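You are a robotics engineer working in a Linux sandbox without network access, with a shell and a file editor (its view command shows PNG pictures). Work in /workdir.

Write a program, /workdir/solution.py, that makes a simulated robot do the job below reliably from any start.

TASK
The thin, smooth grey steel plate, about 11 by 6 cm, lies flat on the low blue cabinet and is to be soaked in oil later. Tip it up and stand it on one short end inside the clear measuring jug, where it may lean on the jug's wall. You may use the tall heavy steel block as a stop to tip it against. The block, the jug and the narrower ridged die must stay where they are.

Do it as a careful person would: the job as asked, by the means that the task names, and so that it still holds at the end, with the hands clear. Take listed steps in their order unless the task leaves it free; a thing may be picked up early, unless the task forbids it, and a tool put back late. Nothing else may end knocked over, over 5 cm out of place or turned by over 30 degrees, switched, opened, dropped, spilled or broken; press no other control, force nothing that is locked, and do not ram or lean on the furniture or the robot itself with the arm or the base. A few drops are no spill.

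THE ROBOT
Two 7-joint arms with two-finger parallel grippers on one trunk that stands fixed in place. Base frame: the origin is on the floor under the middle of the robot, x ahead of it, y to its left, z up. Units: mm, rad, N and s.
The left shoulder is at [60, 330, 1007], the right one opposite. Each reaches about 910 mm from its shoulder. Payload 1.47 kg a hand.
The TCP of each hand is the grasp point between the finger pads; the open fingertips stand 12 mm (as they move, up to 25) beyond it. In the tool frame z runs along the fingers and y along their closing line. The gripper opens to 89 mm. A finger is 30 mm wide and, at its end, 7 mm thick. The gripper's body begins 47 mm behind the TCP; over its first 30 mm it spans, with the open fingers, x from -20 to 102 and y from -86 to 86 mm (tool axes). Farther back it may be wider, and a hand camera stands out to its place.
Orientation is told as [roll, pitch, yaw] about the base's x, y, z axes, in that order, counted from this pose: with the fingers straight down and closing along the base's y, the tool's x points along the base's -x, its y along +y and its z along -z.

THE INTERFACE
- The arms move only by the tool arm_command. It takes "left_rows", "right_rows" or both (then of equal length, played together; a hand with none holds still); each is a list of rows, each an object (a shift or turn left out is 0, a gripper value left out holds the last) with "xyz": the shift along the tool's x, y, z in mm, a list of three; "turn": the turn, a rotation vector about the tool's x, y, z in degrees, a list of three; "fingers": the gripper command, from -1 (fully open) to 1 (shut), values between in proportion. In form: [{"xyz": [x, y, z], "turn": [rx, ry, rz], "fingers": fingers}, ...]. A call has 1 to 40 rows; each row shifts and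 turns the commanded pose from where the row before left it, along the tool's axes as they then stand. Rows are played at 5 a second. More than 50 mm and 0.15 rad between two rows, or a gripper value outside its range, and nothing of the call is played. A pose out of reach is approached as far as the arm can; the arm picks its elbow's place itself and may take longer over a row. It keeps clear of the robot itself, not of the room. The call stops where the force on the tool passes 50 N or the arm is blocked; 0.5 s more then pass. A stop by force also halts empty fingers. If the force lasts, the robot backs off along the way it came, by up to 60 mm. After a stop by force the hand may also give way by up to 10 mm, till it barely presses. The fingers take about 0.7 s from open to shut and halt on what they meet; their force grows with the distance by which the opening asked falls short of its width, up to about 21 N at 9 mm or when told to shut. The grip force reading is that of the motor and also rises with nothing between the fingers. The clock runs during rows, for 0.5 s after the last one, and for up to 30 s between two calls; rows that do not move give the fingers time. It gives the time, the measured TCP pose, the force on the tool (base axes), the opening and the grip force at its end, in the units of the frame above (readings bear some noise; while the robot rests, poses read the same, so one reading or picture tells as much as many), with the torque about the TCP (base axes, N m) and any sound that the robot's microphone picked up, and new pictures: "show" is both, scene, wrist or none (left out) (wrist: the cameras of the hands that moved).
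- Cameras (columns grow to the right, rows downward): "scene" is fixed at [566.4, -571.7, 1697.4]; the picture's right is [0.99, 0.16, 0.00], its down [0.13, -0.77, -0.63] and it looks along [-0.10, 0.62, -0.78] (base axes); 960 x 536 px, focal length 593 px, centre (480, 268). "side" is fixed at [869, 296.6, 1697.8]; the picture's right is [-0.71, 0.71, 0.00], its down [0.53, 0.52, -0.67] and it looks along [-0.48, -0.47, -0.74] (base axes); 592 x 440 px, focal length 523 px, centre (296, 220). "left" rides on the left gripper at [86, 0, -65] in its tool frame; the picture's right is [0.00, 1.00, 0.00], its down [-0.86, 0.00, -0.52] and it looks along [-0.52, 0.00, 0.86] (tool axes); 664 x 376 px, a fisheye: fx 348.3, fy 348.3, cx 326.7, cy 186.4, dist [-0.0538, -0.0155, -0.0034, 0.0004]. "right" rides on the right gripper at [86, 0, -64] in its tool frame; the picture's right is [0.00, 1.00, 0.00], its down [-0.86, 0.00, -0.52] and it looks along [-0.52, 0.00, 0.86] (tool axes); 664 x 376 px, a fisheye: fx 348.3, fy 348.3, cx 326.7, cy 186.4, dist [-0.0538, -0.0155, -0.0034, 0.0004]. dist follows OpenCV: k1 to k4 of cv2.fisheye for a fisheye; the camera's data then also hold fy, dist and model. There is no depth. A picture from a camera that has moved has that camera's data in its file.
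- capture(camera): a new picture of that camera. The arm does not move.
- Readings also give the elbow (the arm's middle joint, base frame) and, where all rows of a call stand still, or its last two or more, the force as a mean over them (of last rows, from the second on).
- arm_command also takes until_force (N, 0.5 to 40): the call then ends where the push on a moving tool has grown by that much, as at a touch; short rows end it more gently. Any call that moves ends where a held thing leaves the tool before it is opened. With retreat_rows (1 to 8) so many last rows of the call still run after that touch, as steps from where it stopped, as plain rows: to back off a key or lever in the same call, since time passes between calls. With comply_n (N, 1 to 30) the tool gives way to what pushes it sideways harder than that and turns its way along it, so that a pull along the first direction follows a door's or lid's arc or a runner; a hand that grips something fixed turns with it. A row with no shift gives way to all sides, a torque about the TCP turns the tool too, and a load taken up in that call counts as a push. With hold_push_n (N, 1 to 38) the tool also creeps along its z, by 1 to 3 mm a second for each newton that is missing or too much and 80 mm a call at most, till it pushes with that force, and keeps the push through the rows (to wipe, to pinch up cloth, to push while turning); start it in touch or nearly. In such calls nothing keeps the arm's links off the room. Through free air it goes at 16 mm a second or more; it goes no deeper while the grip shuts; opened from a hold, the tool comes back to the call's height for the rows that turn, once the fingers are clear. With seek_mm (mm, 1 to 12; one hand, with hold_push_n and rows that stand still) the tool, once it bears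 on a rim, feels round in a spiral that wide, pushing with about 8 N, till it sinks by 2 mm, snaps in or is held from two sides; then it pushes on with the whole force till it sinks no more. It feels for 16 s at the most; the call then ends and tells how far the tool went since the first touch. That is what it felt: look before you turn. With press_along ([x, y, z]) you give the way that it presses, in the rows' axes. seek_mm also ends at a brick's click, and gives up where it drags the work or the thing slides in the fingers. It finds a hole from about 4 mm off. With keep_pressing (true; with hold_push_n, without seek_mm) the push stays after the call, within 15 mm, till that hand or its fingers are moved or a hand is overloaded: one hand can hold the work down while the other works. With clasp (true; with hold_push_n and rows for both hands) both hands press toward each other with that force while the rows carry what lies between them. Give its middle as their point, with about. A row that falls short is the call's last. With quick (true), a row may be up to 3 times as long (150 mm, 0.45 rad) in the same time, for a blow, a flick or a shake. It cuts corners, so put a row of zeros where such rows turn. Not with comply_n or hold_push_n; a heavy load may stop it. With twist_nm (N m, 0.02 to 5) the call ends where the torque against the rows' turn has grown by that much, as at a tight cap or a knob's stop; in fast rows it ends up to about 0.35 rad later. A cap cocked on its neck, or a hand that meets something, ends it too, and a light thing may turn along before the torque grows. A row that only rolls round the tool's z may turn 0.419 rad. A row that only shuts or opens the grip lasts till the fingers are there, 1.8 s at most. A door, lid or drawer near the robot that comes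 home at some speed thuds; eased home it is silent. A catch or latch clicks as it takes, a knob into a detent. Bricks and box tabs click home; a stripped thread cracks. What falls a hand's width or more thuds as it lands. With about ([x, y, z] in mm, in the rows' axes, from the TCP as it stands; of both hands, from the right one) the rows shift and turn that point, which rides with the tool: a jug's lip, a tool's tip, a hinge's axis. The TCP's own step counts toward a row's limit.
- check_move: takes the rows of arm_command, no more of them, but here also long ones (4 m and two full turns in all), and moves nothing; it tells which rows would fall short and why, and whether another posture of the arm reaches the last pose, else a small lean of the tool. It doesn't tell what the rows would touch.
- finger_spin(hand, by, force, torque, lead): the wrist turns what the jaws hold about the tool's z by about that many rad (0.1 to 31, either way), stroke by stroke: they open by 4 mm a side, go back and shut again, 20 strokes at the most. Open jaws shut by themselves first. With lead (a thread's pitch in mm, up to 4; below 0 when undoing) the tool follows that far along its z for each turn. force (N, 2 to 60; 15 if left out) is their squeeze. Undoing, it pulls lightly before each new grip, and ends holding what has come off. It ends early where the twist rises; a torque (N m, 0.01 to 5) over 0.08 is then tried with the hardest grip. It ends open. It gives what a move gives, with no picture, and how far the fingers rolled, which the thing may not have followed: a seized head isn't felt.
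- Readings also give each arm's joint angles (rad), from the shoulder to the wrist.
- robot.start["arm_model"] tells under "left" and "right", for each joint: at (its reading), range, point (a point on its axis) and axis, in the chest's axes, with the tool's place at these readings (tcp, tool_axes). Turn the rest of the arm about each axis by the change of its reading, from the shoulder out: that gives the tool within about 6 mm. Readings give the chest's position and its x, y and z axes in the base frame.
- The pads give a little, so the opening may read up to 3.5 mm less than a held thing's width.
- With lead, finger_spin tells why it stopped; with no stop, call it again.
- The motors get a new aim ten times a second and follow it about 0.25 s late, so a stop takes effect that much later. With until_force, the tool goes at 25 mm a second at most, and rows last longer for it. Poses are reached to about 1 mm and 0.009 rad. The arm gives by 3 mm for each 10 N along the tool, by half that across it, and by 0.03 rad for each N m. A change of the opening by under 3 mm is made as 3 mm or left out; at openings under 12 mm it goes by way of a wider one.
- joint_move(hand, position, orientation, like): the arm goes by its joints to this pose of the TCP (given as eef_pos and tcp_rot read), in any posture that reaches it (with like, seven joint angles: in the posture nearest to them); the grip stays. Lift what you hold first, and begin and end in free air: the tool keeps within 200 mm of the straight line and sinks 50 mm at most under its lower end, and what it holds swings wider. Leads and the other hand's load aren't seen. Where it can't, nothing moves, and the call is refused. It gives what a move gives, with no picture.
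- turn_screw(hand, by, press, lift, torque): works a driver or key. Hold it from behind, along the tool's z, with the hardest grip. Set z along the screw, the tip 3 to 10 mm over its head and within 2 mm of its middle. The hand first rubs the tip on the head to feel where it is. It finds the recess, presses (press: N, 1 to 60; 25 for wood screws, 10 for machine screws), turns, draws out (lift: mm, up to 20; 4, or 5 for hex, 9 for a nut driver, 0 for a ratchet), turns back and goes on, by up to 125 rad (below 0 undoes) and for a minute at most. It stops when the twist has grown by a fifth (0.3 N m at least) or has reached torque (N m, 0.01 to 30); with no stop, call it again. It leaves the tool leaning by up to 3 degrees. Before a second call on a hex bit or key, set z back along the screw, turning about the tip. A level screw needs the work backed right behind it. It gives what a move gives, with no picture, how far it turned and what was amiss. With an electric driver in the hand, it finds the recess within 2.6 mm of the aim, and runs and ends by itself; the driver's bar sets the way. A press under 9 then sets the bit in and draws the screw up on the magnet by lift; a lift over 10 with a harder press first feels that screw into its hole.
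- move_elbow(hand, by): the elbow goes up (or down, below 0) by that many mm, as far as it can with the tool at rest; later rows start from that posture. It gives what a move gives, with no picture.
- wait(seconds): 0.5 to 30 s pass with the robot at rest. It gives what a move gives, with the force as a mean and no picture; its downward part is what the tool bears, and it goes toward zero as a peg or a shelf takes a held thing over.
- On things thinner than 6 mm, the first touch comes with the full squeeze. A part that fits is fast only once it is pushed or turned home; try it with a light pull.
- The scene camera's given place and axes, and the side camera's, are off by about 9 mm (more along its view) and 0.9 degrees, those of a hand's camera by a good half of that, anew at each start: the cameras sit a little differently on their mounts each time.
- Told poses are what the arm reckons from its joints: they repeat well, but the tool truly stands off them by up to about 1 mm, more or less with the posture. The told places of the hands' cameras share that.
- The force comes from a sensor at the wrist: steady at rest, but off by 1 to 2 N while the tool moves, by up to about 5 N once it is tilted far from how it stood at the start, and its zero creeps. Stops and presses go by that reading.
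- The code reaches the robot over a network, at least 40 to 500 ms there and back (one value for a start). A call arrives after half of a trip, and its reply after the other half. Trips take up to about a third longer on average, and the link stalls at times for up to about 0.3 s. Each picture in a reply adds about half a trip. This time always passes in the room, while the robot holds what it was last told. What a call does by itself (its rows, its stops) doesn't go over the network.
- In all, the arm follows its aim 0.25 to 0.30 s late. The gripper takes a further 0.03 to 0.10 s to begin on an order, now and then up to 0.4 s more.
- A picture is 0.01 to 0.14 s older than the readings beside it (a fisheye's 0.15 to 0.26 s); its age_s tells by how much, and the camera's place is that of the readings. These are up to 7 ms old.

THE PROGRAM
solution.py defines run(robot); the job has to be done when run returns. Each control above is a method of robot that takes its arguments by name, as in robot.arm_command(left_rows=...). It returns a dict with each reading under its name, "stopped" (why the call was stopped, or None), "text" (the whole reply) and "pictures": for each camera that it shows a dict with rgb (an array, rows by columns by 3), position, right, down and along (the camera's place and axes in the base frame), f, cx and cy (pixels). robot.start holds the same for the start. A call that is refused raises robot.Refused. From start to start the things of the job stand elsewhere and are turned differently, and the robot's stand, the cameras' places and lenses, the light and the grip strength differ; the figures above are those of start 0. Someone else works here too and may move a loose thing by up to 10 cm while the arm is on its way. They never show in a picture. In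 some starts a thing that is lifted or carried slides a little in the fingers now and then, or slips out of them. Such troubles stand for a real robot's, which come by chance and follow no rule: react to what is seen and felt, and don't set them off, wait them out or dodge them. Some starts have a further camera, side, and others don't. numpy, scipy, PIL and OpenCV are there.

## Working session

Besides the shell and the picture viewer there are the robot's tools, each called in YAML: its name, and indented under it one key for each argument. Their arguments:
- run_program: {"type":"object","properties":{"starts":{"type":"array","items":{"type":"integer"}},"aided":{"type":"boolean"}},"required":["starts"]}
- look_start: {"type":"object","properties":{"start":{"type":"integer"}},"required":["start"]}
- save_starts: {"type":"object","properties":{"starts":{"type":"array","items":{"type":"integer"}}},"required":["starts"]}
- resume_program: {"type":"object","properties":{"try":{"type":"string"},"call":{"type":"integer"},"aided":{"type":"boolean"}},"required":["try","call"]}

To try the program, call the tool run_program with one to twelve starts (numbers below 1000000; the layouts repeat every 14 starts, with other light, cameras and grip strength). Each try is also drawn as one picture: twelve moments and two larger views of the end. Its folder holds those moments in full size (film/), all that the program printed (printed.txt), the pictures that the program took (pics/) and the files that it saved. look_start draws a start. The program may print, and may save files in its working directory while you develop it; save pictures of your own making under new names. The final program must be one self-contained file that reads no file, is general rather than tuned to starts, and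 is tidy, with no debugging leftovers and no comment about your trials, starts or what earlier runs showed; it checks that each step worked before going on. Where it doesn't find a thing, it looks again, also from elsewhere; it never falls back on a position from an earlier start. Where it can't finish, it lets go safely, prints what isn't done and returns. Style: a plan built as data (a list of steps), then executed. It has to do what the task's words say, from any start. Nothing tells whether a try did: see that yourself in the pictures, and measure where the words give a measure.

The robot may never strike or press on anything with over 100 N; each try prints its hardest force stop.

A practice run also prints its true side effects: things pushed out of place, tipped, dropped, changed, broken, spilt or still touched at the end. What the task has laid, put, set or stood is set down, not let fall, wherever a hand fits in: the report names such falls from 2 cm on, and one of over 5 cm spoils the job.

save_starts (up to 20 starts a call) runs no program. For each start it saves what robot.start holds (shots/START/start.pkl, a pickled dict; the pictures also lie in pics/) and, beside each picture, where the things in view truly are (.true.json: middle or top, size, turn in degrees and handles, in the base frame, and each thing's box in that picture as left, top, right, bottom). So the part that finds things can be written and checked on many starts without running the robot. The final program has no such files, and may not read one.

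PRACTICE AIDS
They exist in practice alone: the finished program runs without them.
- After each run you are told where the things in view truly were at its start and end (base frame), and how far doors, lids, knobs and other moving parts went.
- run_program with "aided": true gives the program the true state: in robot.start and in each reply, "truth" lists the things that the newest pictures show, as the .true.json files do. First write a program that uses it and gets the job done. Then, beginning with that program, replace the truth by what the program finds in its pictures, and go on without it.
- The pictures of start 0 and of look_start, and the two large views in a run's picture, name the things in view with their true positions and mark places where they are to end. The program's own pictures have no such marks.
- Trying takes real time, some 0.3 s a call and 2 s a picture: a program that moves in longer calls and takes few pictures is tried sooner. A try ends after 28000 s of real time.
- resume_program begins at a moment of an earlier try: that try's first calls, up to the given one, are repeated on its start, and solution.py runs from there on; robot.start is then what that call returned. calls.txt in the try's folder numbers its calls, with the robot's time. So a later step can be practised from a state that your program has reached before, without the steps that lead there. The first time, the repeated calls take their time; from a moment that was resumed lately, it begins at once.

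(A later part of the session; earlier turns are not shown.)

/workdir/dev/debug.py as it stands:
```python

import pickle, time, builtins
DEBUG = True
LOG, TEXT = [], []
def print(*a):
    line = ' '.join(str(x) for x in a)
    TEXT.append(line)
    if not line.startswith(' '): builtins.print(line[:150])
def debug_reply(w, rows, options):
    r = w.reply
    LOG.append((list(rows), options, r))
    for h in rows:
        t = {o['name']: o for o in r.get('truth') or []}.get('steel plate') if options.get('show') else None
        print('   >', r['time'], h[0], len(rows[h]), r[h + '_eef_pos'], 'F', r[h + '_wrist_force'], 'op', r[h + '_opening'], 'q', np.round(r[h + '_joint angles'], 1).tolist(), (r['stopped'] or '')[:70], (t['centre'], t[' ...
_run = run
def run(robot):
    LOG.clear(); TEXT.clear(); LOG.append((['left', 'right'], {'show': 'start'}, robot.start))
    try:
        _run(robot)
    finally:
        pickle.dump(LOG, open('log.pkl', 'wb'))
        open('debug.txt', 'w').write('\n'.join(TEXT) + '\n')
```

```bash
cd /workdir && wc -l src/*.py && cat dev/build.sh && cat src/a_head.py src/b_views.py
```

```text
  108 src/a_head.py
  137 src/b_views.py
  188 src/c_find.py
  187 src/d_model.py
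  252 src/e_plan.py
  281 src/f_work.py
 1153 total
#!/bin/bash
# build.sh debug [extra.py] | build.sh final
cd /workdir
if [ "$1" = final ]; then cat src/[a-f]_*.py | grep -v "if DEBUG:" > solution.py
else cat src/[a-f]_*.py dev/debug.py $2 > solution.py; fi
python3 -m py_compile solution.py && wc -l solution.py
"""Tip the steel plate up and stand it on a short end in the measuring jug.

The hand cameras survey the cabinet. One hand takes the plate by its long edges and tips it
onto a short end; the hand nearer to the jug takes it there by its faces and sets it down in
the jug. Every stage is planned as a list of steps from what was seen last, and is planned
anew when a step's check fails. Units are mm, N and degrees, in the robot's base frame.
"""
from contextlib import suppress
from dataclasses import dataclass, replace
from functools import cache
from itertools import combinations, islice, product

import cv2
import numpy as np
from scipy.ndimage import map_coordinates
from scipy.optimize import least_squares, minimize
from scipy.spatial.transform import Rotation

HANDS = ("left", "right")
UP = np.array([0.0, 0.0, 1.0])

# Sizes of the things: length, width, height.
CABINET = (624, 580, 14)        # the top and the lip round it
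PLATE = (110, 60, 14)
PLATE_ON_EDGE = (110, 14, 60)
PLATE_ON_END = (60, 14, 110)
DIE = (100, 40, 22)
BLOCK = (80, 60, 120)
BIN = (136, 266, 75)
JUG = (120, 120, 145)
PLATE_WEIGHT = 7.3
JUG_FLOOR = 4                   # thickness
JUG_INSIDE, JUG_RIM, JUG_SPOUT, JUG_HANDLE = 46, 58.5, 71, 101      # radii

# The room in front of the robot that is searched for the cabinet's top.
SEARCH_MIDDLE, SEARCH_HALF, SEARCH_HEIGHTS = (730, 50), 440, (740, 941)


# ---------------------------------------------------------------- geometry

def about(axis, degrees):
    return Rotation.from_euler(axis, degrees, degrees=True).as_matrix()


def wrap(angle, period=360):
    return (angle + period / 2) % period - period / 2


def toward(heading):
    return np.array([np.cos(np.radians(heading)), np.sin(np.radians(heading)), 0.0])


def bearing(vector):
    return float(np.degrees(np.arctan2(vector[1], vector[0])))


def tool_pose(reply, hand):
    """The measured TCP and the tool's axes (as columns)."""
    turn = Rotation.from_euler("xyz", reply[hand + "_tcp_rot"]).as_matrix()
    return np.array(reply[hand + "_eef_pos"], float), turn @ np.diag([-1.0, 1.0, -1.0])


def fingertip(opening):
    """How far the fingertips stand beyond the TCP: they swing forward as they shut."""
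    return np.sqrt(55.0 ** 2 - (opening / 2 - 9) ** 2) - 30


def finger_boxes(opening):
    """Pads, backs and knuckles of both fingers as (low, high) corners in the tool frame."""
    gap, tip = opening / 2, fingertip(opening)
    one = [((-15, gap, tip - 45), (15, gap + 8, tip)),
           ((-10, gap, tip - 48), (10, gap + 17, tip - 18)),
           ((-10, gap, tip - 70), (10, gap + 34, tip - 48)),
           ((-8, gap, -80), (8, min(gap + 53, 87), -45))]
    return one + [((a[0], -b[1], a[2]), (b[0], -a[1], b[2])) for a, b in one]


def corners(low, high):
    return np.array(list(product(*zip(low, high))), float)


@dataclass(frozen=True)
class Thing:
    """Something that stands level: the middle of its foot, its turn and its size."""
    foot: np.ndarray
    yaw: float
    size: tuple
    score: float = 1.0

    @property
    def middle(self):
        return self.foot + UP * self.size[2] / 2

    @property
    def top(self):
        return self.foot + UP * self.size[2]

    def distance(self, points):
        """Distance of points from the thing's box, below zero inside it."""
        out = np.abs((points - self.middle) @ about("z", self.yaw)) - np.array(self.size) / 2
        return np.linalg.norm(np.maximum(out, 0), axis=-1) + np.minimum(out.max(-1), 0)

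    def inset(self, points):
        """How far inside the thing's footprint points lie, seen from above."""
        local = ((points - self.foot) @ about("z", self.yaw))[..., :2]
        return (np.array(self.size[:2]) / 2 - np.abs(local)).min(-1)


# ---------------------------------------------------------------- pictures

class View:
    """One fisheye picture of a hand camera, with the fingers masked out."""

    def __init__(self, reply, hand, mount=(0,) * 6):
        picture = reply["pictures"][hand]
        self.hand = hand
        self.focal = np.array([picture["f"], picture["fy"]], float)
        self.centre = np.array([picture["cx"], picture["cy"]], float)
        self.dist = np.array(picture["dist"], float)
        self.told_place = np.array(picture["position"], float)
        self.told_axes = np.array([picture[k] for k in ("right", "down", "along")], float).T
        self.correct(mount)
        rgb = picture["rgb"].astype(np.float32)
        self.red = np.log(blur(rgb[..., 0], 0.6) + 12)
        self.paint = np.log(np.maximum(blur(rgb[..., 2] - rgb[..., 0], 0.6), 0) + 30)
        self.blue = np.log(blur(rgb[..., 2], 0.6) + 12) - self.red
        self.steel = 0.7 * self.red - 0.45 * self.blue
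        self.clear = np.zeros(rgb.shape[:2], np.float32)
        cv2.circle(self.clear, tuple(self.centre.astype(int)), int(0.93 * self.focal[0]), 1, -1)
        tcp, axes = tool_pose(reply, hand)
        for low, high in finger_boxes(reply[hand + "_opening"]):
            self.hide(tcp + corners(np.subtract(low, 3), np.add(high, 3)) @ axes.T)

    def correct(self, mount):
        """Apply the camera's mounting error: a shift and a turn in its own axes."""
        self.place = self.told_place + self.told_axes @ mount[:3]
        self.axes = self.told_axes @ Rotation.from_rotvec(mount[3:], degrees=True).as_matrix()

    def hide(self, points):
        cv2.fillConvexPoly(self.clear, cv2.convexHull(self.pixels(points).astype(np.int32)), 0)

    def pixels(self, points):
        local = (points - self.place) @ self.axes
        radius = np.hypot(local[..., 0], local[..., 1]) + 1e-9
        angle = np.minimum(np.arctan2(radius, local[..., 2]), 1.5)
        angle = angle * np.polyval([*self.dist[::-1], 1], angle ** 2)
        return self.centre + self.focal * local[..., :2] * (angle / radius)[..., None]

    def sample(self, channel, points):
        """A channel's values at a grid of points, and where they are in plain sight."""
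        pixels = self.pixels(points).astype(np.float32)
        values = cv2.remap(getattr(self, channel), pixels, None, cv2.INTER_LINEAR,
                           borderMode=cv2.BORDER_REPLICATE)
        return values, cv2.remap(self.clear, pixels, None, cv2.INTER_LINEAR) > 0.99


def level_grid(middle, half, step):
    """Points of a level square; x grows with the first index and y with the second."""
    ticks = np.arange(-(half // step), half // step + 1) * step
    return middle + np.stack(np.meshgrid(ticks, ticks, [0], indexing="ij"), -1)[:, :, 0]


def blur(image, sigma):
    return cv2.GaussianBlur(image, (0, 0), sigma)


def shrink(mask, by):
    return cv2.erode(mask.astype(np.uint8), np.ones((2 * by + 1,) * 2, np.uint8)) > 0


# ---------------------------------------------------------------- calibration

def paint_pattern(view, grid):
    """The stains on blue paint as they would lie on this grid, and where they are seen."""
    red, seen = view.sample("red", grid)
    blue, _ = view.sample("blue", grid)
    return blur(red, 0.8) - blur(red, 5), seen & (blur(blue, 5) > 0.3)


def rough_top_height(views):
    """The height at which the views agree best on the cabinet's stains."""
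    def agreement(height):
        grid = level_grid(np.array([*SEARCH_MIDDLE, height]), SEARCH_HALF, 6)
        maps = [np.clip(pattern, -0.15, 0.15) * seen
                for pattern, seen in (paint_pattern(view, grid) for view in views)]
        return sum((a * b).sum() for a, b in combinations(maps, 2))
    return max(np.arange(*SEARCH_HEIGHTS, 8.0), key=agreement)


def stain_matches(first, second, grid, patch=12, search=9):
    """Pairs of grid points at which two rectified views show the same stains."""
    (a, a_seen), (b, b_seen) = first, second
    usable = shrink(a_seen, patch) & shrink(b_seen, patch)
    reach, step = patch + search, grid[1, 0, 0] - grid[0, 0, 0]
    for i, j in product(range(reach, len(a) - reach, patch), repeat=2):
        if not usable[i, j]:
            continue
        fit = cv2.matchTemplate(b[i - reach:i + reach + 1, j - reach:j + reach + 1],
                                a[i - patch:i + patch + 1, j - patch:j + patch + 1],
                                cv2.TM_CCOEFF_NORMED)
        u, v = np.unravel_index(fit.argmax(), fit.shape)
        if fit[u, v] > 0.75 and 0 < u < 2 * search and 0 < v < 2 * search:
            shift = [u + peak_offset(fit[u - 1:u + 2, v]), v + peak_offset(fit[u, v - 1:v + 2])]
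            yield grid[i, j], grid[i, j] + np.append(np.subtract(shift, search), 0) * step


def peak_offset(three):
    left, top, right = three
    return 0.5 * (right - left) / max(2 * top - left - right, 1e-9)


def calibrate(views):
    """Each camera's mounting error and the top's height, from stains seen in several views."""
    def apply(guess):
        mounts = dict(zip(HANDS, guess[:12].reshape(2, 6)))
        for view in views:
            view.correct(mounts[view.hand])
        return mounts

    def on_top(view, rays, height):
        rays = rays @ view.axes.T
        return (view.place + rays * (height - view.place[2]) / rays[:, 2:])[:, :2]

    def misfit(guess):
        apply(guess)
        gaps = [on_top(a, p, guess[12]) - on_top(b, q, guess[12]) for a, p, b, q in pairs]
        return np.append(np.concatenate(gaps), guess[:12] / np.tile([4] * 3 + [0.4] * 3, 2))

    guess = np.append(np.zeros(12), rough_top_height(views))
    for step in (3.0, 2.0):
        grid = level_grid(np.array([*SEARCH_MIDDLE, guess[12]]), SEARCH_HALF, step)
        pairs = []
        for (a, first), (b, second) in combinations([(v, paint_pattern(v, grid)) for v in views], 2):
            found = np.array(list(stain_matches(first, second, grid)))
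            if len(found):
                pairs.append((a, (found[:, 0] - a.place) @ a.axes, b, (found[:, 1] - b.place) @ b.axes))
        if sum(len(pair[1]) for pair in pairs) < 100:
            return None
        for loss in ("soft_l1", "cauchy"):
            guess = least_squares(misfit, guess, loss=loss, x_scale="jac").x
        mounts = apply(guess)
        if DEBUG: r = misfit(guess)[:-12]; print('  calib', step, len(r) // 2, 'med', np.median(np.abs(r)).round(2), guess.round(1))
    return mounts, guess[12]
```

```bash
cd /workdir && cat src/c_find.py src/d_model.py
```

```text
# ---------------------------------------------------------------- finding things

@dataclass(frozen=True)
class Outline:
    """The upper outline of a thing. Points and normals are complex, one row for each side."""
    size: tuple
    points: np.ndarray
    normals: np.ndarray
    channel: str
    kind: str               # "step": lighter inside; "edge": either way; "line": a thin light line
    period: float           # the turn after which it looks the same
    step: float             # the grain of the coarse search
    least: float            # the lowest score that counts as seen

    def placed(self, yaw):
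        turn = np.exp(1j * np.radians(yaw))
        return self.points * turn, (self.normals * turn) ** (1 if self.kind == "step" else 2)


def box_outline(size, channel, step, least, sides=4):
    """With sides=1 the rectangle is scored as a whole, so that one side may be hidden."""
    outward = np.repeat([1, 1j, -1, -1j], 14).reshape(sides, -1)
    square = outward * (1 + 1j * np.tile(np.linspace(-0.9, 0.9, 14), 4).reshape(sides, -1))
    points = square.real * size[0] / 2 + 1j * square.imag * size[1] / 2
    return Outline(size, points, -outward, channel, "step", 180, step, least)


def rim_outline():
    """The jug's rim; the handle is at yaw 0 and the spout opposite."""
    angles = np.arange(0, 360, 4.0)
    radii = JUG_RIM + (JUG_SPOUT - JUG_RIM) * np.exp(-((angles - 180) / 17.5) ** 2)
    points = radii * np.exp(1j * np.radians(angles))
    normals = 1j * (np.roll(points, 1) - np.roll(points, -1))
    return Outline(JUG, points[None], (normals / np.abs(normals))[None], "red", "line", 360, 1.5, 0.4)


OUTLINES = {outline.size: outline for outline in (
    box_outline(CABINET, "paint", 5, 0.3, sides=1),
    box_outline(BIN, "paint", 3, 0.5, sides=1),
    box_outline(BLOCK, "steel", 2, 0.35),
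    box_outline(DIE, "steel", 2, 0.5),
    box_outline(PLATE, "steel", 2, 0.55),
    box_outline(PLATE_ON_EDGE, "steel", 2, 0.65),
    box_outline(PLATE_ON_END, "steel", 2, 0.7),
    rim_outline())}
SURE = 0.6      # the score that confirms a thing in a single picture


def line_field(views, outline, grid):
    """Strength and direction of the outline's kind of line on a level grid, over all views."""
    step = grid[1, 0, 0] - grid[0, 0, 0]
    sigma = max(1.0, (0.7 if outline.kind == "edge" else 1.3) / step)
    total, weights = 0, 0
    for view in views:
        values, seen = view.sample(outline.channel, grid)
        dx, dy = np.gradient(blur(values, sigma) * sigma)
        if outline.kind == "step":
            lines, usual = dx + 1j * dy, 0.05
        elif outline.kind == "edge":
            lines, usual = blur(dx * dx - dy * dy, sigma) + 2j * blur(dx * dy, sigma), 0.02 ** 2
        else:
            (dxx, dxy), (_, dyy) = np.gradient(dx), np.gradient(dy)
            lines, usual = (dyy - dxx - 2j * dxy) * sigma, 0.02
        ray = view.place - grid
        weight = shrink(seen, 1) * np.maximum(ray[..., 2], 0) / (ray ** 2).sum(-1)
        total, weights = total + weight * lines / np.hypot(np.abs(lines), usual), weights + weight
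    return (total / np.maximum(weights, 1e-9)).astype(np.complex64), weights > 0


def side_score(sides):
    """An outline is only as good as its weakest side allows."""
    return (np.mean(sides, 0) + np.min(sides, 0)) / 2


def search(views, outline, middle, half, allowed):
    """The best place and turn of an outline on a coarse grid."""
    step, radius = outline.step, np.abs(outline.points).max()
    edge = int(radius / step) + 1
    grid = level_grid(middle, (half // step + edge) * step, step)
    lines, _ = line_field(views, outline, grid)
    real, imag = np.ascontiguousarray(lines.real), np.ascontiguousarray(lines.imag)
    inner = grid[edge:-edge, edge:-edge]
    count, barred = len(inner), 9 * ~allowed(inner)
    best = (-np.inf, None, None)
    turn = np.degrees(1.5 * step / radius) if outline.kind == "step" else 12
    for yaw in np.arange(0, outline.period, turn):
        sides = np.zeros((len(outline.points), count, count), np.float32)
        for side, points, normals in zip(sides, *outline.placed(yaw)):
            for point, normal in zip(points / step, normals / len(points)):
                i, j = edge + round(point.real), edge + round(point.imag)
                cv2.scaleAdd(real[i:i + count, j:j + count], normal.real, side, side)
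                cv2.scaleAdd(imag[i:i + count, j:j + count], normal.imag, side, side)
        scores = side_score(sides) - barred
        at = np.unravel_index(scores.argmax(), scores.shape)
        if scores[at] > best[0]:
            best = (scores[at], inner[at], yaw)
    return best[1:]


def polish(views, thing, **changes):
    """Refine a thing's place and turn, and score it by the parts of its outline in sight."""
    outline = replace(OUTLINES[thing.size], **changes)
    step, radius = outline.step / 3, np.abs(outline.points).max()
    grid = level_grid(thing.top, radius + 5 * outline.step, step)
    lines, seen = line_field(views, outline, grid)

    def sides(guess):
        points, normals = outline.placed(thing.yaw + np.degrees(guess[2] / radius))
        points = (points + complex(*guess[:2])) / step
        at = np.array([points.real, points.imag]) + len(grid) // 2
        fit = (map_coordinates(lines, at, order=1) * normals.conj()).real.mean(1)
        return fit, map_coordinates(seen, at, order=0).mean(1)

    simplex = np.vstack([np.zeros(3), np.eye(3) * outline.step])
    guess = minimize(lambda g: -sides(g)[0].sum(), simplex[0], method="Nelder-Mead",
                     options=dict(initial_simplex=simplex, xatol=0.05)).x
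    fit, share = sides(guess)
    in_sight = share > 0.3
    enough = in_sight.mean() > 0.7 and share.mean() > 0.4
    return Thing(thing.foot + [*guess[:2], 0], thing.yaw + np.degrees(guess[2] / radius), thing.size,
                 float(side_score(fit[in_sight] / share[in_sight])) if enough else 0.0)


def find(views, size, around, half, allowed=lambda points: np.ones(points.shape[:-1], bool)):
    """The thing of this size that stands within a square round a point, or None."""
    top, yaw = search(views, OUTLINES[size], around + UP * size[2], half, allowed)
    thing = polish(views, Thing(top - UP * size[2], yaw, size))
    if DEBUG: thing.score > 0.4 and print('    find', size, thing.foot.round(1), round(thing.yaw, 1), round(thing.score, 2))
    return thing if thing.score >= OUTLINES[size].least else None


def find_again(view, thing, least=SURE):
    """A known thing in a single picture: where it was, or else up to 13 cm away; or None."""
    again = polish([view], thing)
    if again.score < SURE and thing.size != JUG:
        again = polish([view], thing, kind="edge")
    if DEBUG: again.score and print('    again', thing.size, (again.foot - thing.foot).round(1), round(again.yaw - thing.yaw, 1), round(again.score, 2))
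    if again.score < SURE:
        again = find([view], thing.size, thing.foot, 130)
    return again if again and again.score >= least else None


def straight_edge(view, grid):
    """The columns at which the strongest straight edge crosses a grid's first and last row."""
    strength = 0
    for channel in ("red", "paint"):
        values, seen = view.sample(channel, grid)
        strength = strength + np.abs(np.gradient(blur(values, 2), axis=1))
    rows, columns = strength.shape
    lines = np.array(list(product(range(columns), repeat=2)))
    crossed = np.linspace(*lines.T, rows, axis=1).round().astype(int)
    return lines[np.sqrt(strength)[np.arange(rows), crossed].sum(1).argmax()]


def upright_tilt(view, middle, heading):
    """How far the top of the nearly upright plate leans away from a camera that faces it.

    The face looks narrower where it is farther off, which gives two points on its middle line.
    """
    ahead, offsets = toward(heading), np.arange(24, 36, 0.125)
    spine = np.linspace(middle - UP * 12, middle - UP * 50, 60) - ahead * PLATE[2] / 2
    widths = sum(offsets[straight_edge(view, spine[:, None] + offsets[:, None] * toward(heading + side))]
                 for side in (90, -90))
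    upper, lower = (spine[[0, -1]] - view.place) * (PLATE[1] / widths)[:, None]
    return np.degrees(np.arctan2((upper - lower) @ ahead, (upper - lower) @ UP))


def find_all(views, height):
    """The cabinet and what stands on it, by name; things not seen are left out."""
    cabinet = find(views, CABINET, np.array([*SEARCH_MIDDLE, height]), 150)
    if cabinet is None:
        return None, {}

    def on_cabinet(size, apart_from=None):
        def allowed(points):
            apart = apart_from is None or jug_distance(apart_from, points) > 0
            return (cabinet.inset(points) > 0) & apart
        return find(views, size, cabinet.foot, max(CABINET) / 2 + 20, allowed)

    things = {name: on_cabinet(size) for name, size in
              (("jug", JUG), ("block", BLOCK), ("die", DIE), ("bin", BIN))}
    plates = [on_cabinet(size, things["jug"]) for size in (PLATE, PLATE_ON_EDGE, PLATE_ON_END)]
    if things["jug"]:
        plates.append(find(views, PLATE_ON_END, things["jug"].foot + UP * JUG_FLOOR, 40))
    things["plate"] = max(filter(None, plates), key=lambda plate: plate.score, default=None)
    return cabinet, {name: thing for name, thing in things.items() if thing}


# ---------------------------------------------------------------- the hand among the things
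# A pose is [x, y, z, heading, lean, spin]: the TCP, the direction in which the fingers lean
# away from straight down, by how much, and the turn about them (0: the camera is on top).

HAND_BOXES = [((-20, -50, -85), (20, 50, -47)),       # palm
              ((-37, -56, -150), (37, 56, -85)),      # body
              ((-58, -20, -130), (-37, 20, -82)),     # box on its back
              ((66, -22, -85), (102, 22, -47)),       # camera
              ((37, -8, -125), (75, 8, -85)),         # its stalk
              ((-48, -48, -215), (48, 48, -150))]     # flange
WRIST_BACK, WRIST_ASIDE, WRIST_RADIUS = 247, 76, 50   # the wrist joint, from the TCP
WRIST = np.array([WRIST_ASIDE * toward(angle) - WRIST_BACK * UP for angle in range(0, 360, 30)])
ARM_REACH = 638                                       # shoulder to wrist, short of stretched
WIDE_OPEN = 88
MARGIN = 4                                            # kept between the hand and the things
SLIDE = 10                                            # kept besides round a plate that may slide


def axes_of(pose):
    heading, lean, spin = pose[3:]
    return Rotation.from_euler("ZYZ", [heading, 180 - lean, spin + 180], degrees=True).as_matrix()


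def pose_with(point, at, heading, lean, spin=0):
    """The pose that brings a point of the tool frame to a place."""
    pose = np.array([0, 0, 0, heading, lean, spin], float)
    pose[:3] = at - axes_of(pose) @ point
    return pose


def shifted(pose, shift):
    return pose + [*shift, 0, 0, 0]


def backed(pose, by):
    return shifted(pose, -by * axes_of(pose)[:, 2])


def densify(path, stride, turn):
    """Poses along a path, after its first, at most so many mm and degrees apart."""
    poses = []
    for a, b in zip(path, path[1:]):
        heading, lean, spin = b[3:] - a[3:]
        cosines = np.cos(np.radians([a[4], b[4]]))
        angle = np.sqrt(heading ** 2 + lean ** 2 + spin ** 2 - 2 * min(heading * spin * cosines))
        count = max(1, int(np.ceil(max(np.linalg.norm(b[:3] - a[:3]) / stride, angle / turn))))
        poses += list(np.linspace(a, b, count + 1)[1:])
    return poses


def box_points(low, high, spacing=18):
    """Points over the surface of a box."""
    ticks = [np.linspace(a, b, 1 + int(np.ceil((b - a) / spacing))) for a, b in zip(low, high)]
    points = np.array(list(product(*ticks)))
    return points[(np.isclose(points, low) | np.isclose(points, high)).any(1)]


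@cache
def hand_points(opening):
    return np.vstack([box_points(*box) for box in HAND_BOXES + finger_boxes(opening)])


def jug_distance(jug, points):
    """Distance from the jug with its spout and handle, taken as solid and a little larger."""
    local = points - jug.foot
    body = np.maximum(np.hypot(local[..., 0], local[..., 1]) - JUG[0] / 2, local[..., 2] - JUG[2])
    across = Thing(jug.foot + toward(jug.yaw) * (JUG_HANDLE - JUG_SPOUT) / 2, jug.yaw,
                   (JUG_HANDLE + JUG_SPOUT, 26, JUG[2]))
    return np.minimum(body, across.distance(points)) - 8


@dataclass(frozen=True)
class Load:
    """The plate as it sits in the fingers, in the tool frame."""
    middle: np.ndarray
    axes: np.ndarray
    size: tuple

    @classmethod
    def gripped(cls, plate, pose):
        axes = axes_of(pose)
        return cls((plate.middle - pose[:3]) @ axes, axes.T @ about("z", plate.yaw), plate.size)

    @property
    def width(self):
        return self.size[np.abs(self.axes[1]).argmax()]

    @property
    def points(self):
        half = np.array(self.size) / 2
        return self.middle + box_points(-half, half) @ self.axes.T

    def over(self, place, gap, heading, lean, spin=0):
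        """The pose that holds the plate's middle over a place, its lowest corner a gap above."""
        rise = axes_of([0, 0, 0, heading, lean, spin])[2] @ self.axes
        return pose_with(self.middle, place + UP * (gap + np.abs(rise) @ self.size / 2), heading, lean, spin)

    def rested(self, pose, height):
        """The plate once it is let go from this pose onto a support of this height."""
        axes = axes_of(pose) @ self.axes
        upright = np.abs(axes[2]).argmax()
        short, long = sorted({0, 1, 2} - {upright}, key=lambda k: self.size[k])
        middle = pose[:3] + axes_of(pose) @ self.middle
        return Thing(np.array([*middle[:2], height]), bearing(axes[:, long]),
                     (self.size[long], self.size[short], self.size[upright]))


@dataclass
class Scene:
    """What is known of the cabinet and the things on it, and where the shoulders are."""
    shoulders: dict
    cabinet: Thing = None
    things: dict = None

    @property
    def height(self):
        return self.cabinet.foot[2]

    def with_plate(self, plate):
        return replace(self, things={**self.things, "plate": plate})

    def plate_in_jug(self):
        offset = self.things["plate"].foot - self.things["jug"].foot
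        return self.things["plate"].size == PLATE_ON_END and np.hypot(*offset[:2]) < JUG_INSIDE

    def stretch(self, hand, place):
        return np.hypot(*(place - self.shoulders[hand])[:2])

    def hands_for(self, place):
        """Both hands, the one with the nearer shoulder first."""
        return sorted(HANDS, key=lambda hand: self.stretch(hand, place))

    def outward(self, hand, place):
        return bearing(place - self.shoulders[hand])

    def reaches(self, hand, pose):
        offset, along = pose[:3] - self.shoulders[hand], axes_of(pose)[:, 2]
        aside = np.linalg.norm(np.cross(offset, along))
        return np.hypot(offset @ along - WRIST_BACK, aside - WRIST_ASIDE) <= ARM_REACH

    def distance(self, points, ignore=()):
        """Distance of points from the cabinet's lip and from the things on the cabinet."""
        gaps = [np.maximum(self.cabinet.inset(points) - 5, points[..., 2] - self.cabinet.top[2])]
        gaps += [jug_distance(thing, points) if name == "jug" else thing.distance(points)
                 for name, thing in self.things.items() if name not in ignore]
        return np.min(gaps, 0)

    def passable(self, hand, path, opening, load=None, ignore=(), margin=MARGIN):
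        """Whether a path is in reach and the hand, with its load, keeps clear along it."""
        poses = [path[0], *densify(path, 20, 12)]
        if not all(self.reaches(hand, pose) for pose in poses):
            return False

        def swept(points):
            return np.array([pose[:3] + points @ axes_of(pose).T for pose in poses])

        body, wrist = swept(hand_points(opening)), swept(WRIST)
        forearm = wrist + 45 * UP - 90 * toward(self.outward(hand, path[-1][:3]))
        parts = [(body, 0), (wrist, WRIST_RADIUS), (forearm, WRIST_RADIUS)]
        if load:
            parts, ignore = [*parts, (swept(load.points), SLIDE)], (*ignore, "plate")
        return (body[..., 2].min() > self.height and wrist[..., 2].min() > self.height + WRIST_RADIUS
                and all(self.distance(points, ignore).min() >= radius + margin for points, radius in parts))

    def route(self, hand, start, goal, opening):
        """Waypoints for an empty hand: out from among the things, then straight or over them."""
        def raised(pose):
            pose = shifted(pose, UP * max(0, self.height + 260 - pose[2]))
            while not self.reaches(hand, pose):
                pose = shifted(pose, -10 * toward(self.outward(hand, pose[:3])))
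            return pose

        out = [] if self.passable(hand, [start], opening, margin=20) else [backed(start, 80)]
        start = (out or [start])[0]
        for via in ([], [raised(start)], [raised(goal)]):
            if self.passable(hand, [start, *via, goal], opening, margin=15):
                return [*out, *via, goal]
        return [*out, raised(start), raised(goal), goal]

    def spots(self, room):
        """Places on the cabinet with at least this much room round them, and the room at each."""
        places = level_grid(self.cabinet.foot, max(CABINET) / 2, 20).reshape(-1, 3)
        rooms = self.distance(places, ignore=["plate"])
        keep = (rooms >= room) & (self.cabinet.inset(places) >= room)
        return places[keep], np.minimum(rooms, self.cabinet.inset(places))[keep]
```

```bash
cd /workdir && cat src/e_plan.py
```

```text
# ---------------------------------------------------------------- planning

SURVEY = [{"left": [600, 270, 1220, -80, 50, 0], "right": [600, -190, 1200, 80, 50, 0]},
          {"left": [700, 200, 1190, -10, 33, 0], "right": [680, -130, 1170, 10, 33, 0]},
          {"left": [540, 150, 1220, -20, 18, 0], "right": [540, -130, 1170, 20, 18, 0]}]
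REST = {"left": np.array([660, 400, 1170, -10, 20, 0.0]), "right": np.array([660, -400, 1170, 10, 20, 0.0])}
POSTURE = [0.3, 0.2, -0.4, 1.5, 0, 1, 0]        # joint angles at rest: the elbow up, far from all limits

TIP_LEAN = 50           # a half turn of the hand at this lean swaps level and upright
CARRY_GAP = 38          # under the plate while it is carried over the cabinet
RIM_GAP = 28            # under the plate while it is carried over the jug's rim
TIP_GAP = 2             # under the fingertips when they are beside the lying plate
EASY_STRETCH = 700      # from the shoulder, seen from above, up to which a hand can stay steep
FACE_OPENING, LET_GO_OPENING = 50, 22


@dataclass(frozen=True)
class Step:
    """One action of a hand. Each action is a method of Worker that checks its own outcome."""
    action: str
    hand: str
    path: tuple = ()
    opening: float = None
    thing: str = None
    height: float = None


@dataclass(frozen=True)
class Grip:
    hand: str
    pose: np.ndarray
    opening: float
    stand_off: float
    load: Load

    @property
    def ready(self):
        return backed(self.pose, self.stand_off)

    def fits(self, scene, margin=MARGIN):
        return (scene.passable(self.hand, [self.ready, self.pose], self.opening, margin=margin)
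                and scene.passable(self.hand, [self.pose], self.load.width, ignore=["plate"]))


def lying_grips(scene, hand, lean, margin=MARGIN):
    """Grips across the middle of the lying plate, the fingers leaning along its length."""
    plate = scene.things["plate"]
    outward = scene.outward(hand, plate.foot)
    for turn in sorted((wrap(plate.yaw + half - outward) for half in (0, 180)), key=abs):
        heading = outward + turn
        if plate.size == PLATE:
            behind = toward(heading) * 15 * max(0, 1 - lean / 47)
            pose = pose_with([-15, 0, fingertip(PLATE[1])], plate.foot - behind + UP * TIP_GAP, heading, lean)
        else:
            pose = pose_with([0, 0, 26], plate.middle, heading, lean)
        load = Load.gripped(plate, pose)
        for opening in (WIDE_OPEN, 76) if plate.size == PLATE else (FACE_OPENING,):
            grip = Grip(hand, pose, opening, 100, load)
            if abs(turn) < 125 and grip.fits(scene, margin):
                yield grip
                break


def rim_clearance(lean):
    """How high above the TCP the lowest edge of the leaning hand's body is."""
    cos, sin = np.cos(np.radians(lean)), np.sin(np.radians(lean))
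    return min(40 * cos - 10 * sin, 47 * cos - 20 * sin, 82 * cos - 58 * sin)


def standing_grips(scene, hands=HANDS):
    """Grips on the faces of the standing plate with which it can be set down in the jug.

    They are as upright as the reach allows and as deep as the jug's rim allows.
    """
    plate, jug = scene.things["plate"], scene.things["jug"]
    for lean, hand in product(range(15, 51, 5), hands):
        outward = scene.outward(hand, plate.foot)
        heading = outward + wrap(plate.yaw - outward, 180)
        cos, sin = np.cos(np.radians(lean)), np.sin(np.radians(lean))
        above = JUG[2] - JUG_FLOOR - PLATE[0] + MARGIN - rim_clearance(lean)
        above = min(above, 25 * cos + 15 * sin - 16)
        pose = np.array([*(plate.top + UP * above - toward(heading) * 14 * sin), heading, lean, 0])
        grip = Grip(hand, pose, FACE_OPENING, 70, Load.gripped(plate, pose))
        if (column(scene, hand, grip.load, plate.foot, heading, lean) and grip.fits(scene)
                and jug_column(scene, hand, grip.load, lean)):
            yield grip


def column(scene, hand, load, place, heading, lean, low=0):
    """Poses that raise the upright plate over a place till it clears the jug's rim, or None.

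    Higher up the hand leans further where it could not reach otherwise.
    """
    poses = []
    for gap in np.linspace(low, JUG[2] + RIM_GAP, 6):
        most = 0 if gap == low else 4 + gap / 9
        tilted = (load.over(place, gap, heading, lean + tilt) for tilt in np.arange(0, most + 1))
        poses.append(next((pose for pose in tilted if scene.reaches(hand, pose)), None))
    return None if any(pose is None for pose in poses) else poses


def jug_column(scene, hand, load, lean):
    jug = scene.things["jug"]
    poses = column(scene, hand, load, jug.foot, scene.outward(hand, jug.foot), lean, JUG_FLOOR)
    return poses if poses and scene.passable(hand, poses, LET_GO_OPENING, ignore=["jug", "plate"]) else None


def carry_path(scene, grip, place, heading, lean, spin):
    """Lift, carry low while turning to the given angles, and come to rest on a place; or None."""
    start, lifted = scene.things["plate"].foot, []
    for part in np.linspace(0, 1, 9):
        angles = grip.pose[3:] + part * ([heading, lean, spin] - grip.pose[3:])
        lifted.append(grip.load.over(start + part * (place - start), CARRY_GAP, *angles))
    rest = grip.load.over(place, 0, heading, lean, spin)
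    then = scene.with_plate(grip.load.rested(rest, scene.height))
    if (then.passable(grip.hand, [rest, backed(rest, 100)], grip.opening)
            and scene.passable(grip.hand, [*lifted, rest], grip.load.width, grip.load)):
        return lifted, rest
    return None


def approach_steps(scene, poses, hand, ready, opening):
    """Send the other hand to rest, bring this one before the plate, and look."""
    other, = set(HANDS) - {hand}
    return [Step("rest", other, scene.route(other, poses[other], REST[other], WIDE_OPEN)),
            Step("move", hand, scene.route(hand, poses[hand], ready, opening), opening),
            Step("look", hand, thing="plate")]


def take_steps(scene, poses, grip):
    return approach_steps(scene, poses, grip.hand, grip.ready, grip.opening) + [
        Step("move", grip.hand, [backed(grip.pose, 60)]),
        Step("creep", grip.hand, [grip.pose]),
        Step("look", grip.hand),
        Step("grip", grip.hand)]


def move_plate_steps(scene, poses, grip, lifted, rest):
    hand = grip.hand
    return take_steps(scene, poses, grip) + [
        Step("lift", hand, lifted[:1]),
        Step("move", hand, lifted[1:]),
        Step("set_down", hand, [rest]),
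        Step("let_go", hand, opening=grip.opening, height=scene.height),
        Step("move", hand, [backed(rest, 100)])]


def tip_plans(scene, poses, hand):
    """Tip the lying plate onto a short end, at a free spot where it can be taken to the jug."""
    plate, jug = scene.things["plate"], scene.things["jug"]
    across = 90 if plate.size == PLATE else 0
    choices = []
    for (place, room), taker in product(zip(*scene.spots(60)), HANDS):
        strain = sum(max(0, scene.stretch(*reach) - EASY_STRETCH)
                     for reach in ((hand, place), (taker, place), (taker, jug.foot)))
        cost = (2 * max(0, 130 - room) + 1.5 * max(0, 150 - jug_distance(jug, place)) + 1.5 * strain
                + 0.3 * np.linalg.norm(place - plate.foot) + 0.3 * np.linalg.norm(place - jug.foot))
        for turn in range(-60, 61, 15):
            heading = scene.outward(hand, place) + turn
            askew = wrap(heading + across - scene.outward(taker, place), 180)
            choices.append((cost + (turn ** 2 + askew ** 2) / 60, place, heading, taker))
    choices.sort(key=lambda choice: choice[0])
    for grip in lying_grips(scene, hand, TIP_LEAN):
        for _, place, heading, taker in choices[:1000]:
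            standing = scene.with_plate(Thing(place, heading + across, PLATE_ON_END))
            first = 180 if heading > scene.outward(hand, place) else -180
            paths = [carry_path(scene, grip, place, heading, 90 - TIP_LEAN, spin) for spin in (first, -first)]
            if any(paths) and next(standing_grips(standing, [taker]), None):
                yield from (move_plate_steps(scene, poses, grip, *path) for path in paths if path)


def fetch_plans(scene, poses, hand):
    """Lay the plate down again at a free spot where the grip for tipping it fits."""
    plate = scene.things["plate"]
    places, rooms = scene.spots(75)
    strains = [max(0, scene.stretch(hand, place) - EASY_STRETCH) for place in places]
    costs = 2 * np.maximum(0, 130 - rooms) + 0.5 * np.linalg.norm(places - plate.foot, axis=1) + strains
    for lean in (20, 30, 40, 60):
        for grip, place, turn in product(lying_grips(scene, hand, lean), places[costs.argsort()], (0, 30, -30, 60, -60)):
            heading = scene.outward(hand, place) + turn
            laid = scene.with_plate(Thing(place, heading, plate.size))
            path = next(lying_grips(laid, hand, TIP_LEAN, 10), None) and carry_path(scene, grip, place, heading, lean, 0)
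            if path:
                yield move_plate_steps(scene, poses, grip, *path)


def rake_plans(scene, poses, hand):
    """Draw a plate that no grip fits into the open, with the fingertips behind it."""
    plate, opening = scene.things["plate"], 30
    outward = scene.outward(hand, plate.foot)
    sides = sorted(range(4), key=lambda side: abs(wrap(plate.yaw + 90 * side - outward)))
    for pull, side, lean in product((70, 35), sides, range(15, 56, 10)):
        heading = outward + wrap(plate.yaw + 90 * side - outward)
        hook = plate.size[side % 2] / 2 + min(plate.size[2], 30) * np.tan(np.radians(lean))
        behind, end = (pose_with([-15, 0, fingertip(opening)], plate.foot + toward(heading) * by + UP * TIP_GAP,
                                 heading, lean) for by in (hook + 7, hook - pull))
        above = shifted(behind, UP * 45)
        clear = shifted(end, toward(heading) * 8 + UP * 45)
        ready, done = (shifted(backed(pose, 80), -toward(heading) * hook) for pose in (above, clear))
        drawn = replace(plate, foot=plate.foot - toward(heading) * pull)
        outline = drawn.middle + Load(0, about("z", drawn.yaw), drawn.size).points
        if (scene.distance(outline, ignore=["plate"]).min() > 10
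                and scene.passable(hand, [done, ready, above], WIDE_OPEN)
                and scene.passable(hand, [above, behind], opening)
                and scene.passable(hand, [behind, end, clear, done], opening, ignore=["plate"])):
            yield approach_steps(scene, poses, hand, ready, WIDE_OPEN) + [
                Step("move", hand, [above], opening),
                Step("creep", hand, [behind]),
                Step("rake", hand, [end]),
                Step("move", hand, [clear]),
                Step("move", hand, [done], WIDE_OPEN),
                Step("follow", hand, thing="plate")]


def jug_steps(scene, hand, load, pose):
    """Carry the upright plate from this pose over the rim and set it down in the jug; or None."""
    lean = np.degrees(np.arccos(abs(load.axes[2, 2])))
    down = jug_column(scene, hand, load, lean)
    held = load.rested(pose, scene.height)
    up = column(scene, hand, load, held.foot, pose[3], lean)
    if not (down and up and scene.passable(hand, [up[-1], down[-1]], load.width, load)):
        return None
    up = [higher for higher in up if higher[2] > pose[2] + 10]
    hover, entered, low, floor = down[-1], down[-3], down[1], down[0]
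    short = max(0, scene.things["jug"].top[2] + MARGIN - floor[2] - rim_clearance(lean))
    return [Step("move", hand, [*up, hover]),
            Step("look", hand, thing="jug"),
            Step("creep", hand, [entered]),
            Step("move", hand, [down[2], low]),
            Step("set_down", hand, [floor]) if short < 1 else Step("lower", hand, [shifted(floor, UP * short)]),
            Step("let_go", hand, opening=LET_GO_OPENING, height=scene.height + JUG_FLOOR),
            Step("move", hand, down[1:]),
            Step("follow", hand, thing="plate")]


def insert_plans(scene, poses):
    """Take the standing plate by its faces and set it down in the jug."""
    for grip in standing_grips(scene, scene.hands_for(scene.things["jug"].foot)):
        lifted = grip.load.over(scene.things["plate"].foot, CARRY_GAP, *grip.pose[3:])
        steps = jug_steps(scene, grip.hand, grip.load, lifted)
        if steps:
            yield take_steps(scene, poses, grip) + [Step("lift", grip.hand, [lifted])] + steps


def plans(scene, poses):
    """Lists of steps that go on from the plate's present state, the most direct first."""
    plate = scene.things["plate"]
    if plate.size == PLATE_ON_END:
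        yield from insert_plans(scene, poses)
    else:
        for stage, hand in product((tip_plans, fetch_plans, rake_plans), scene.hands_for(plate.foot)):
            yield from islice(stage(scene, poses, hand), 8)
```

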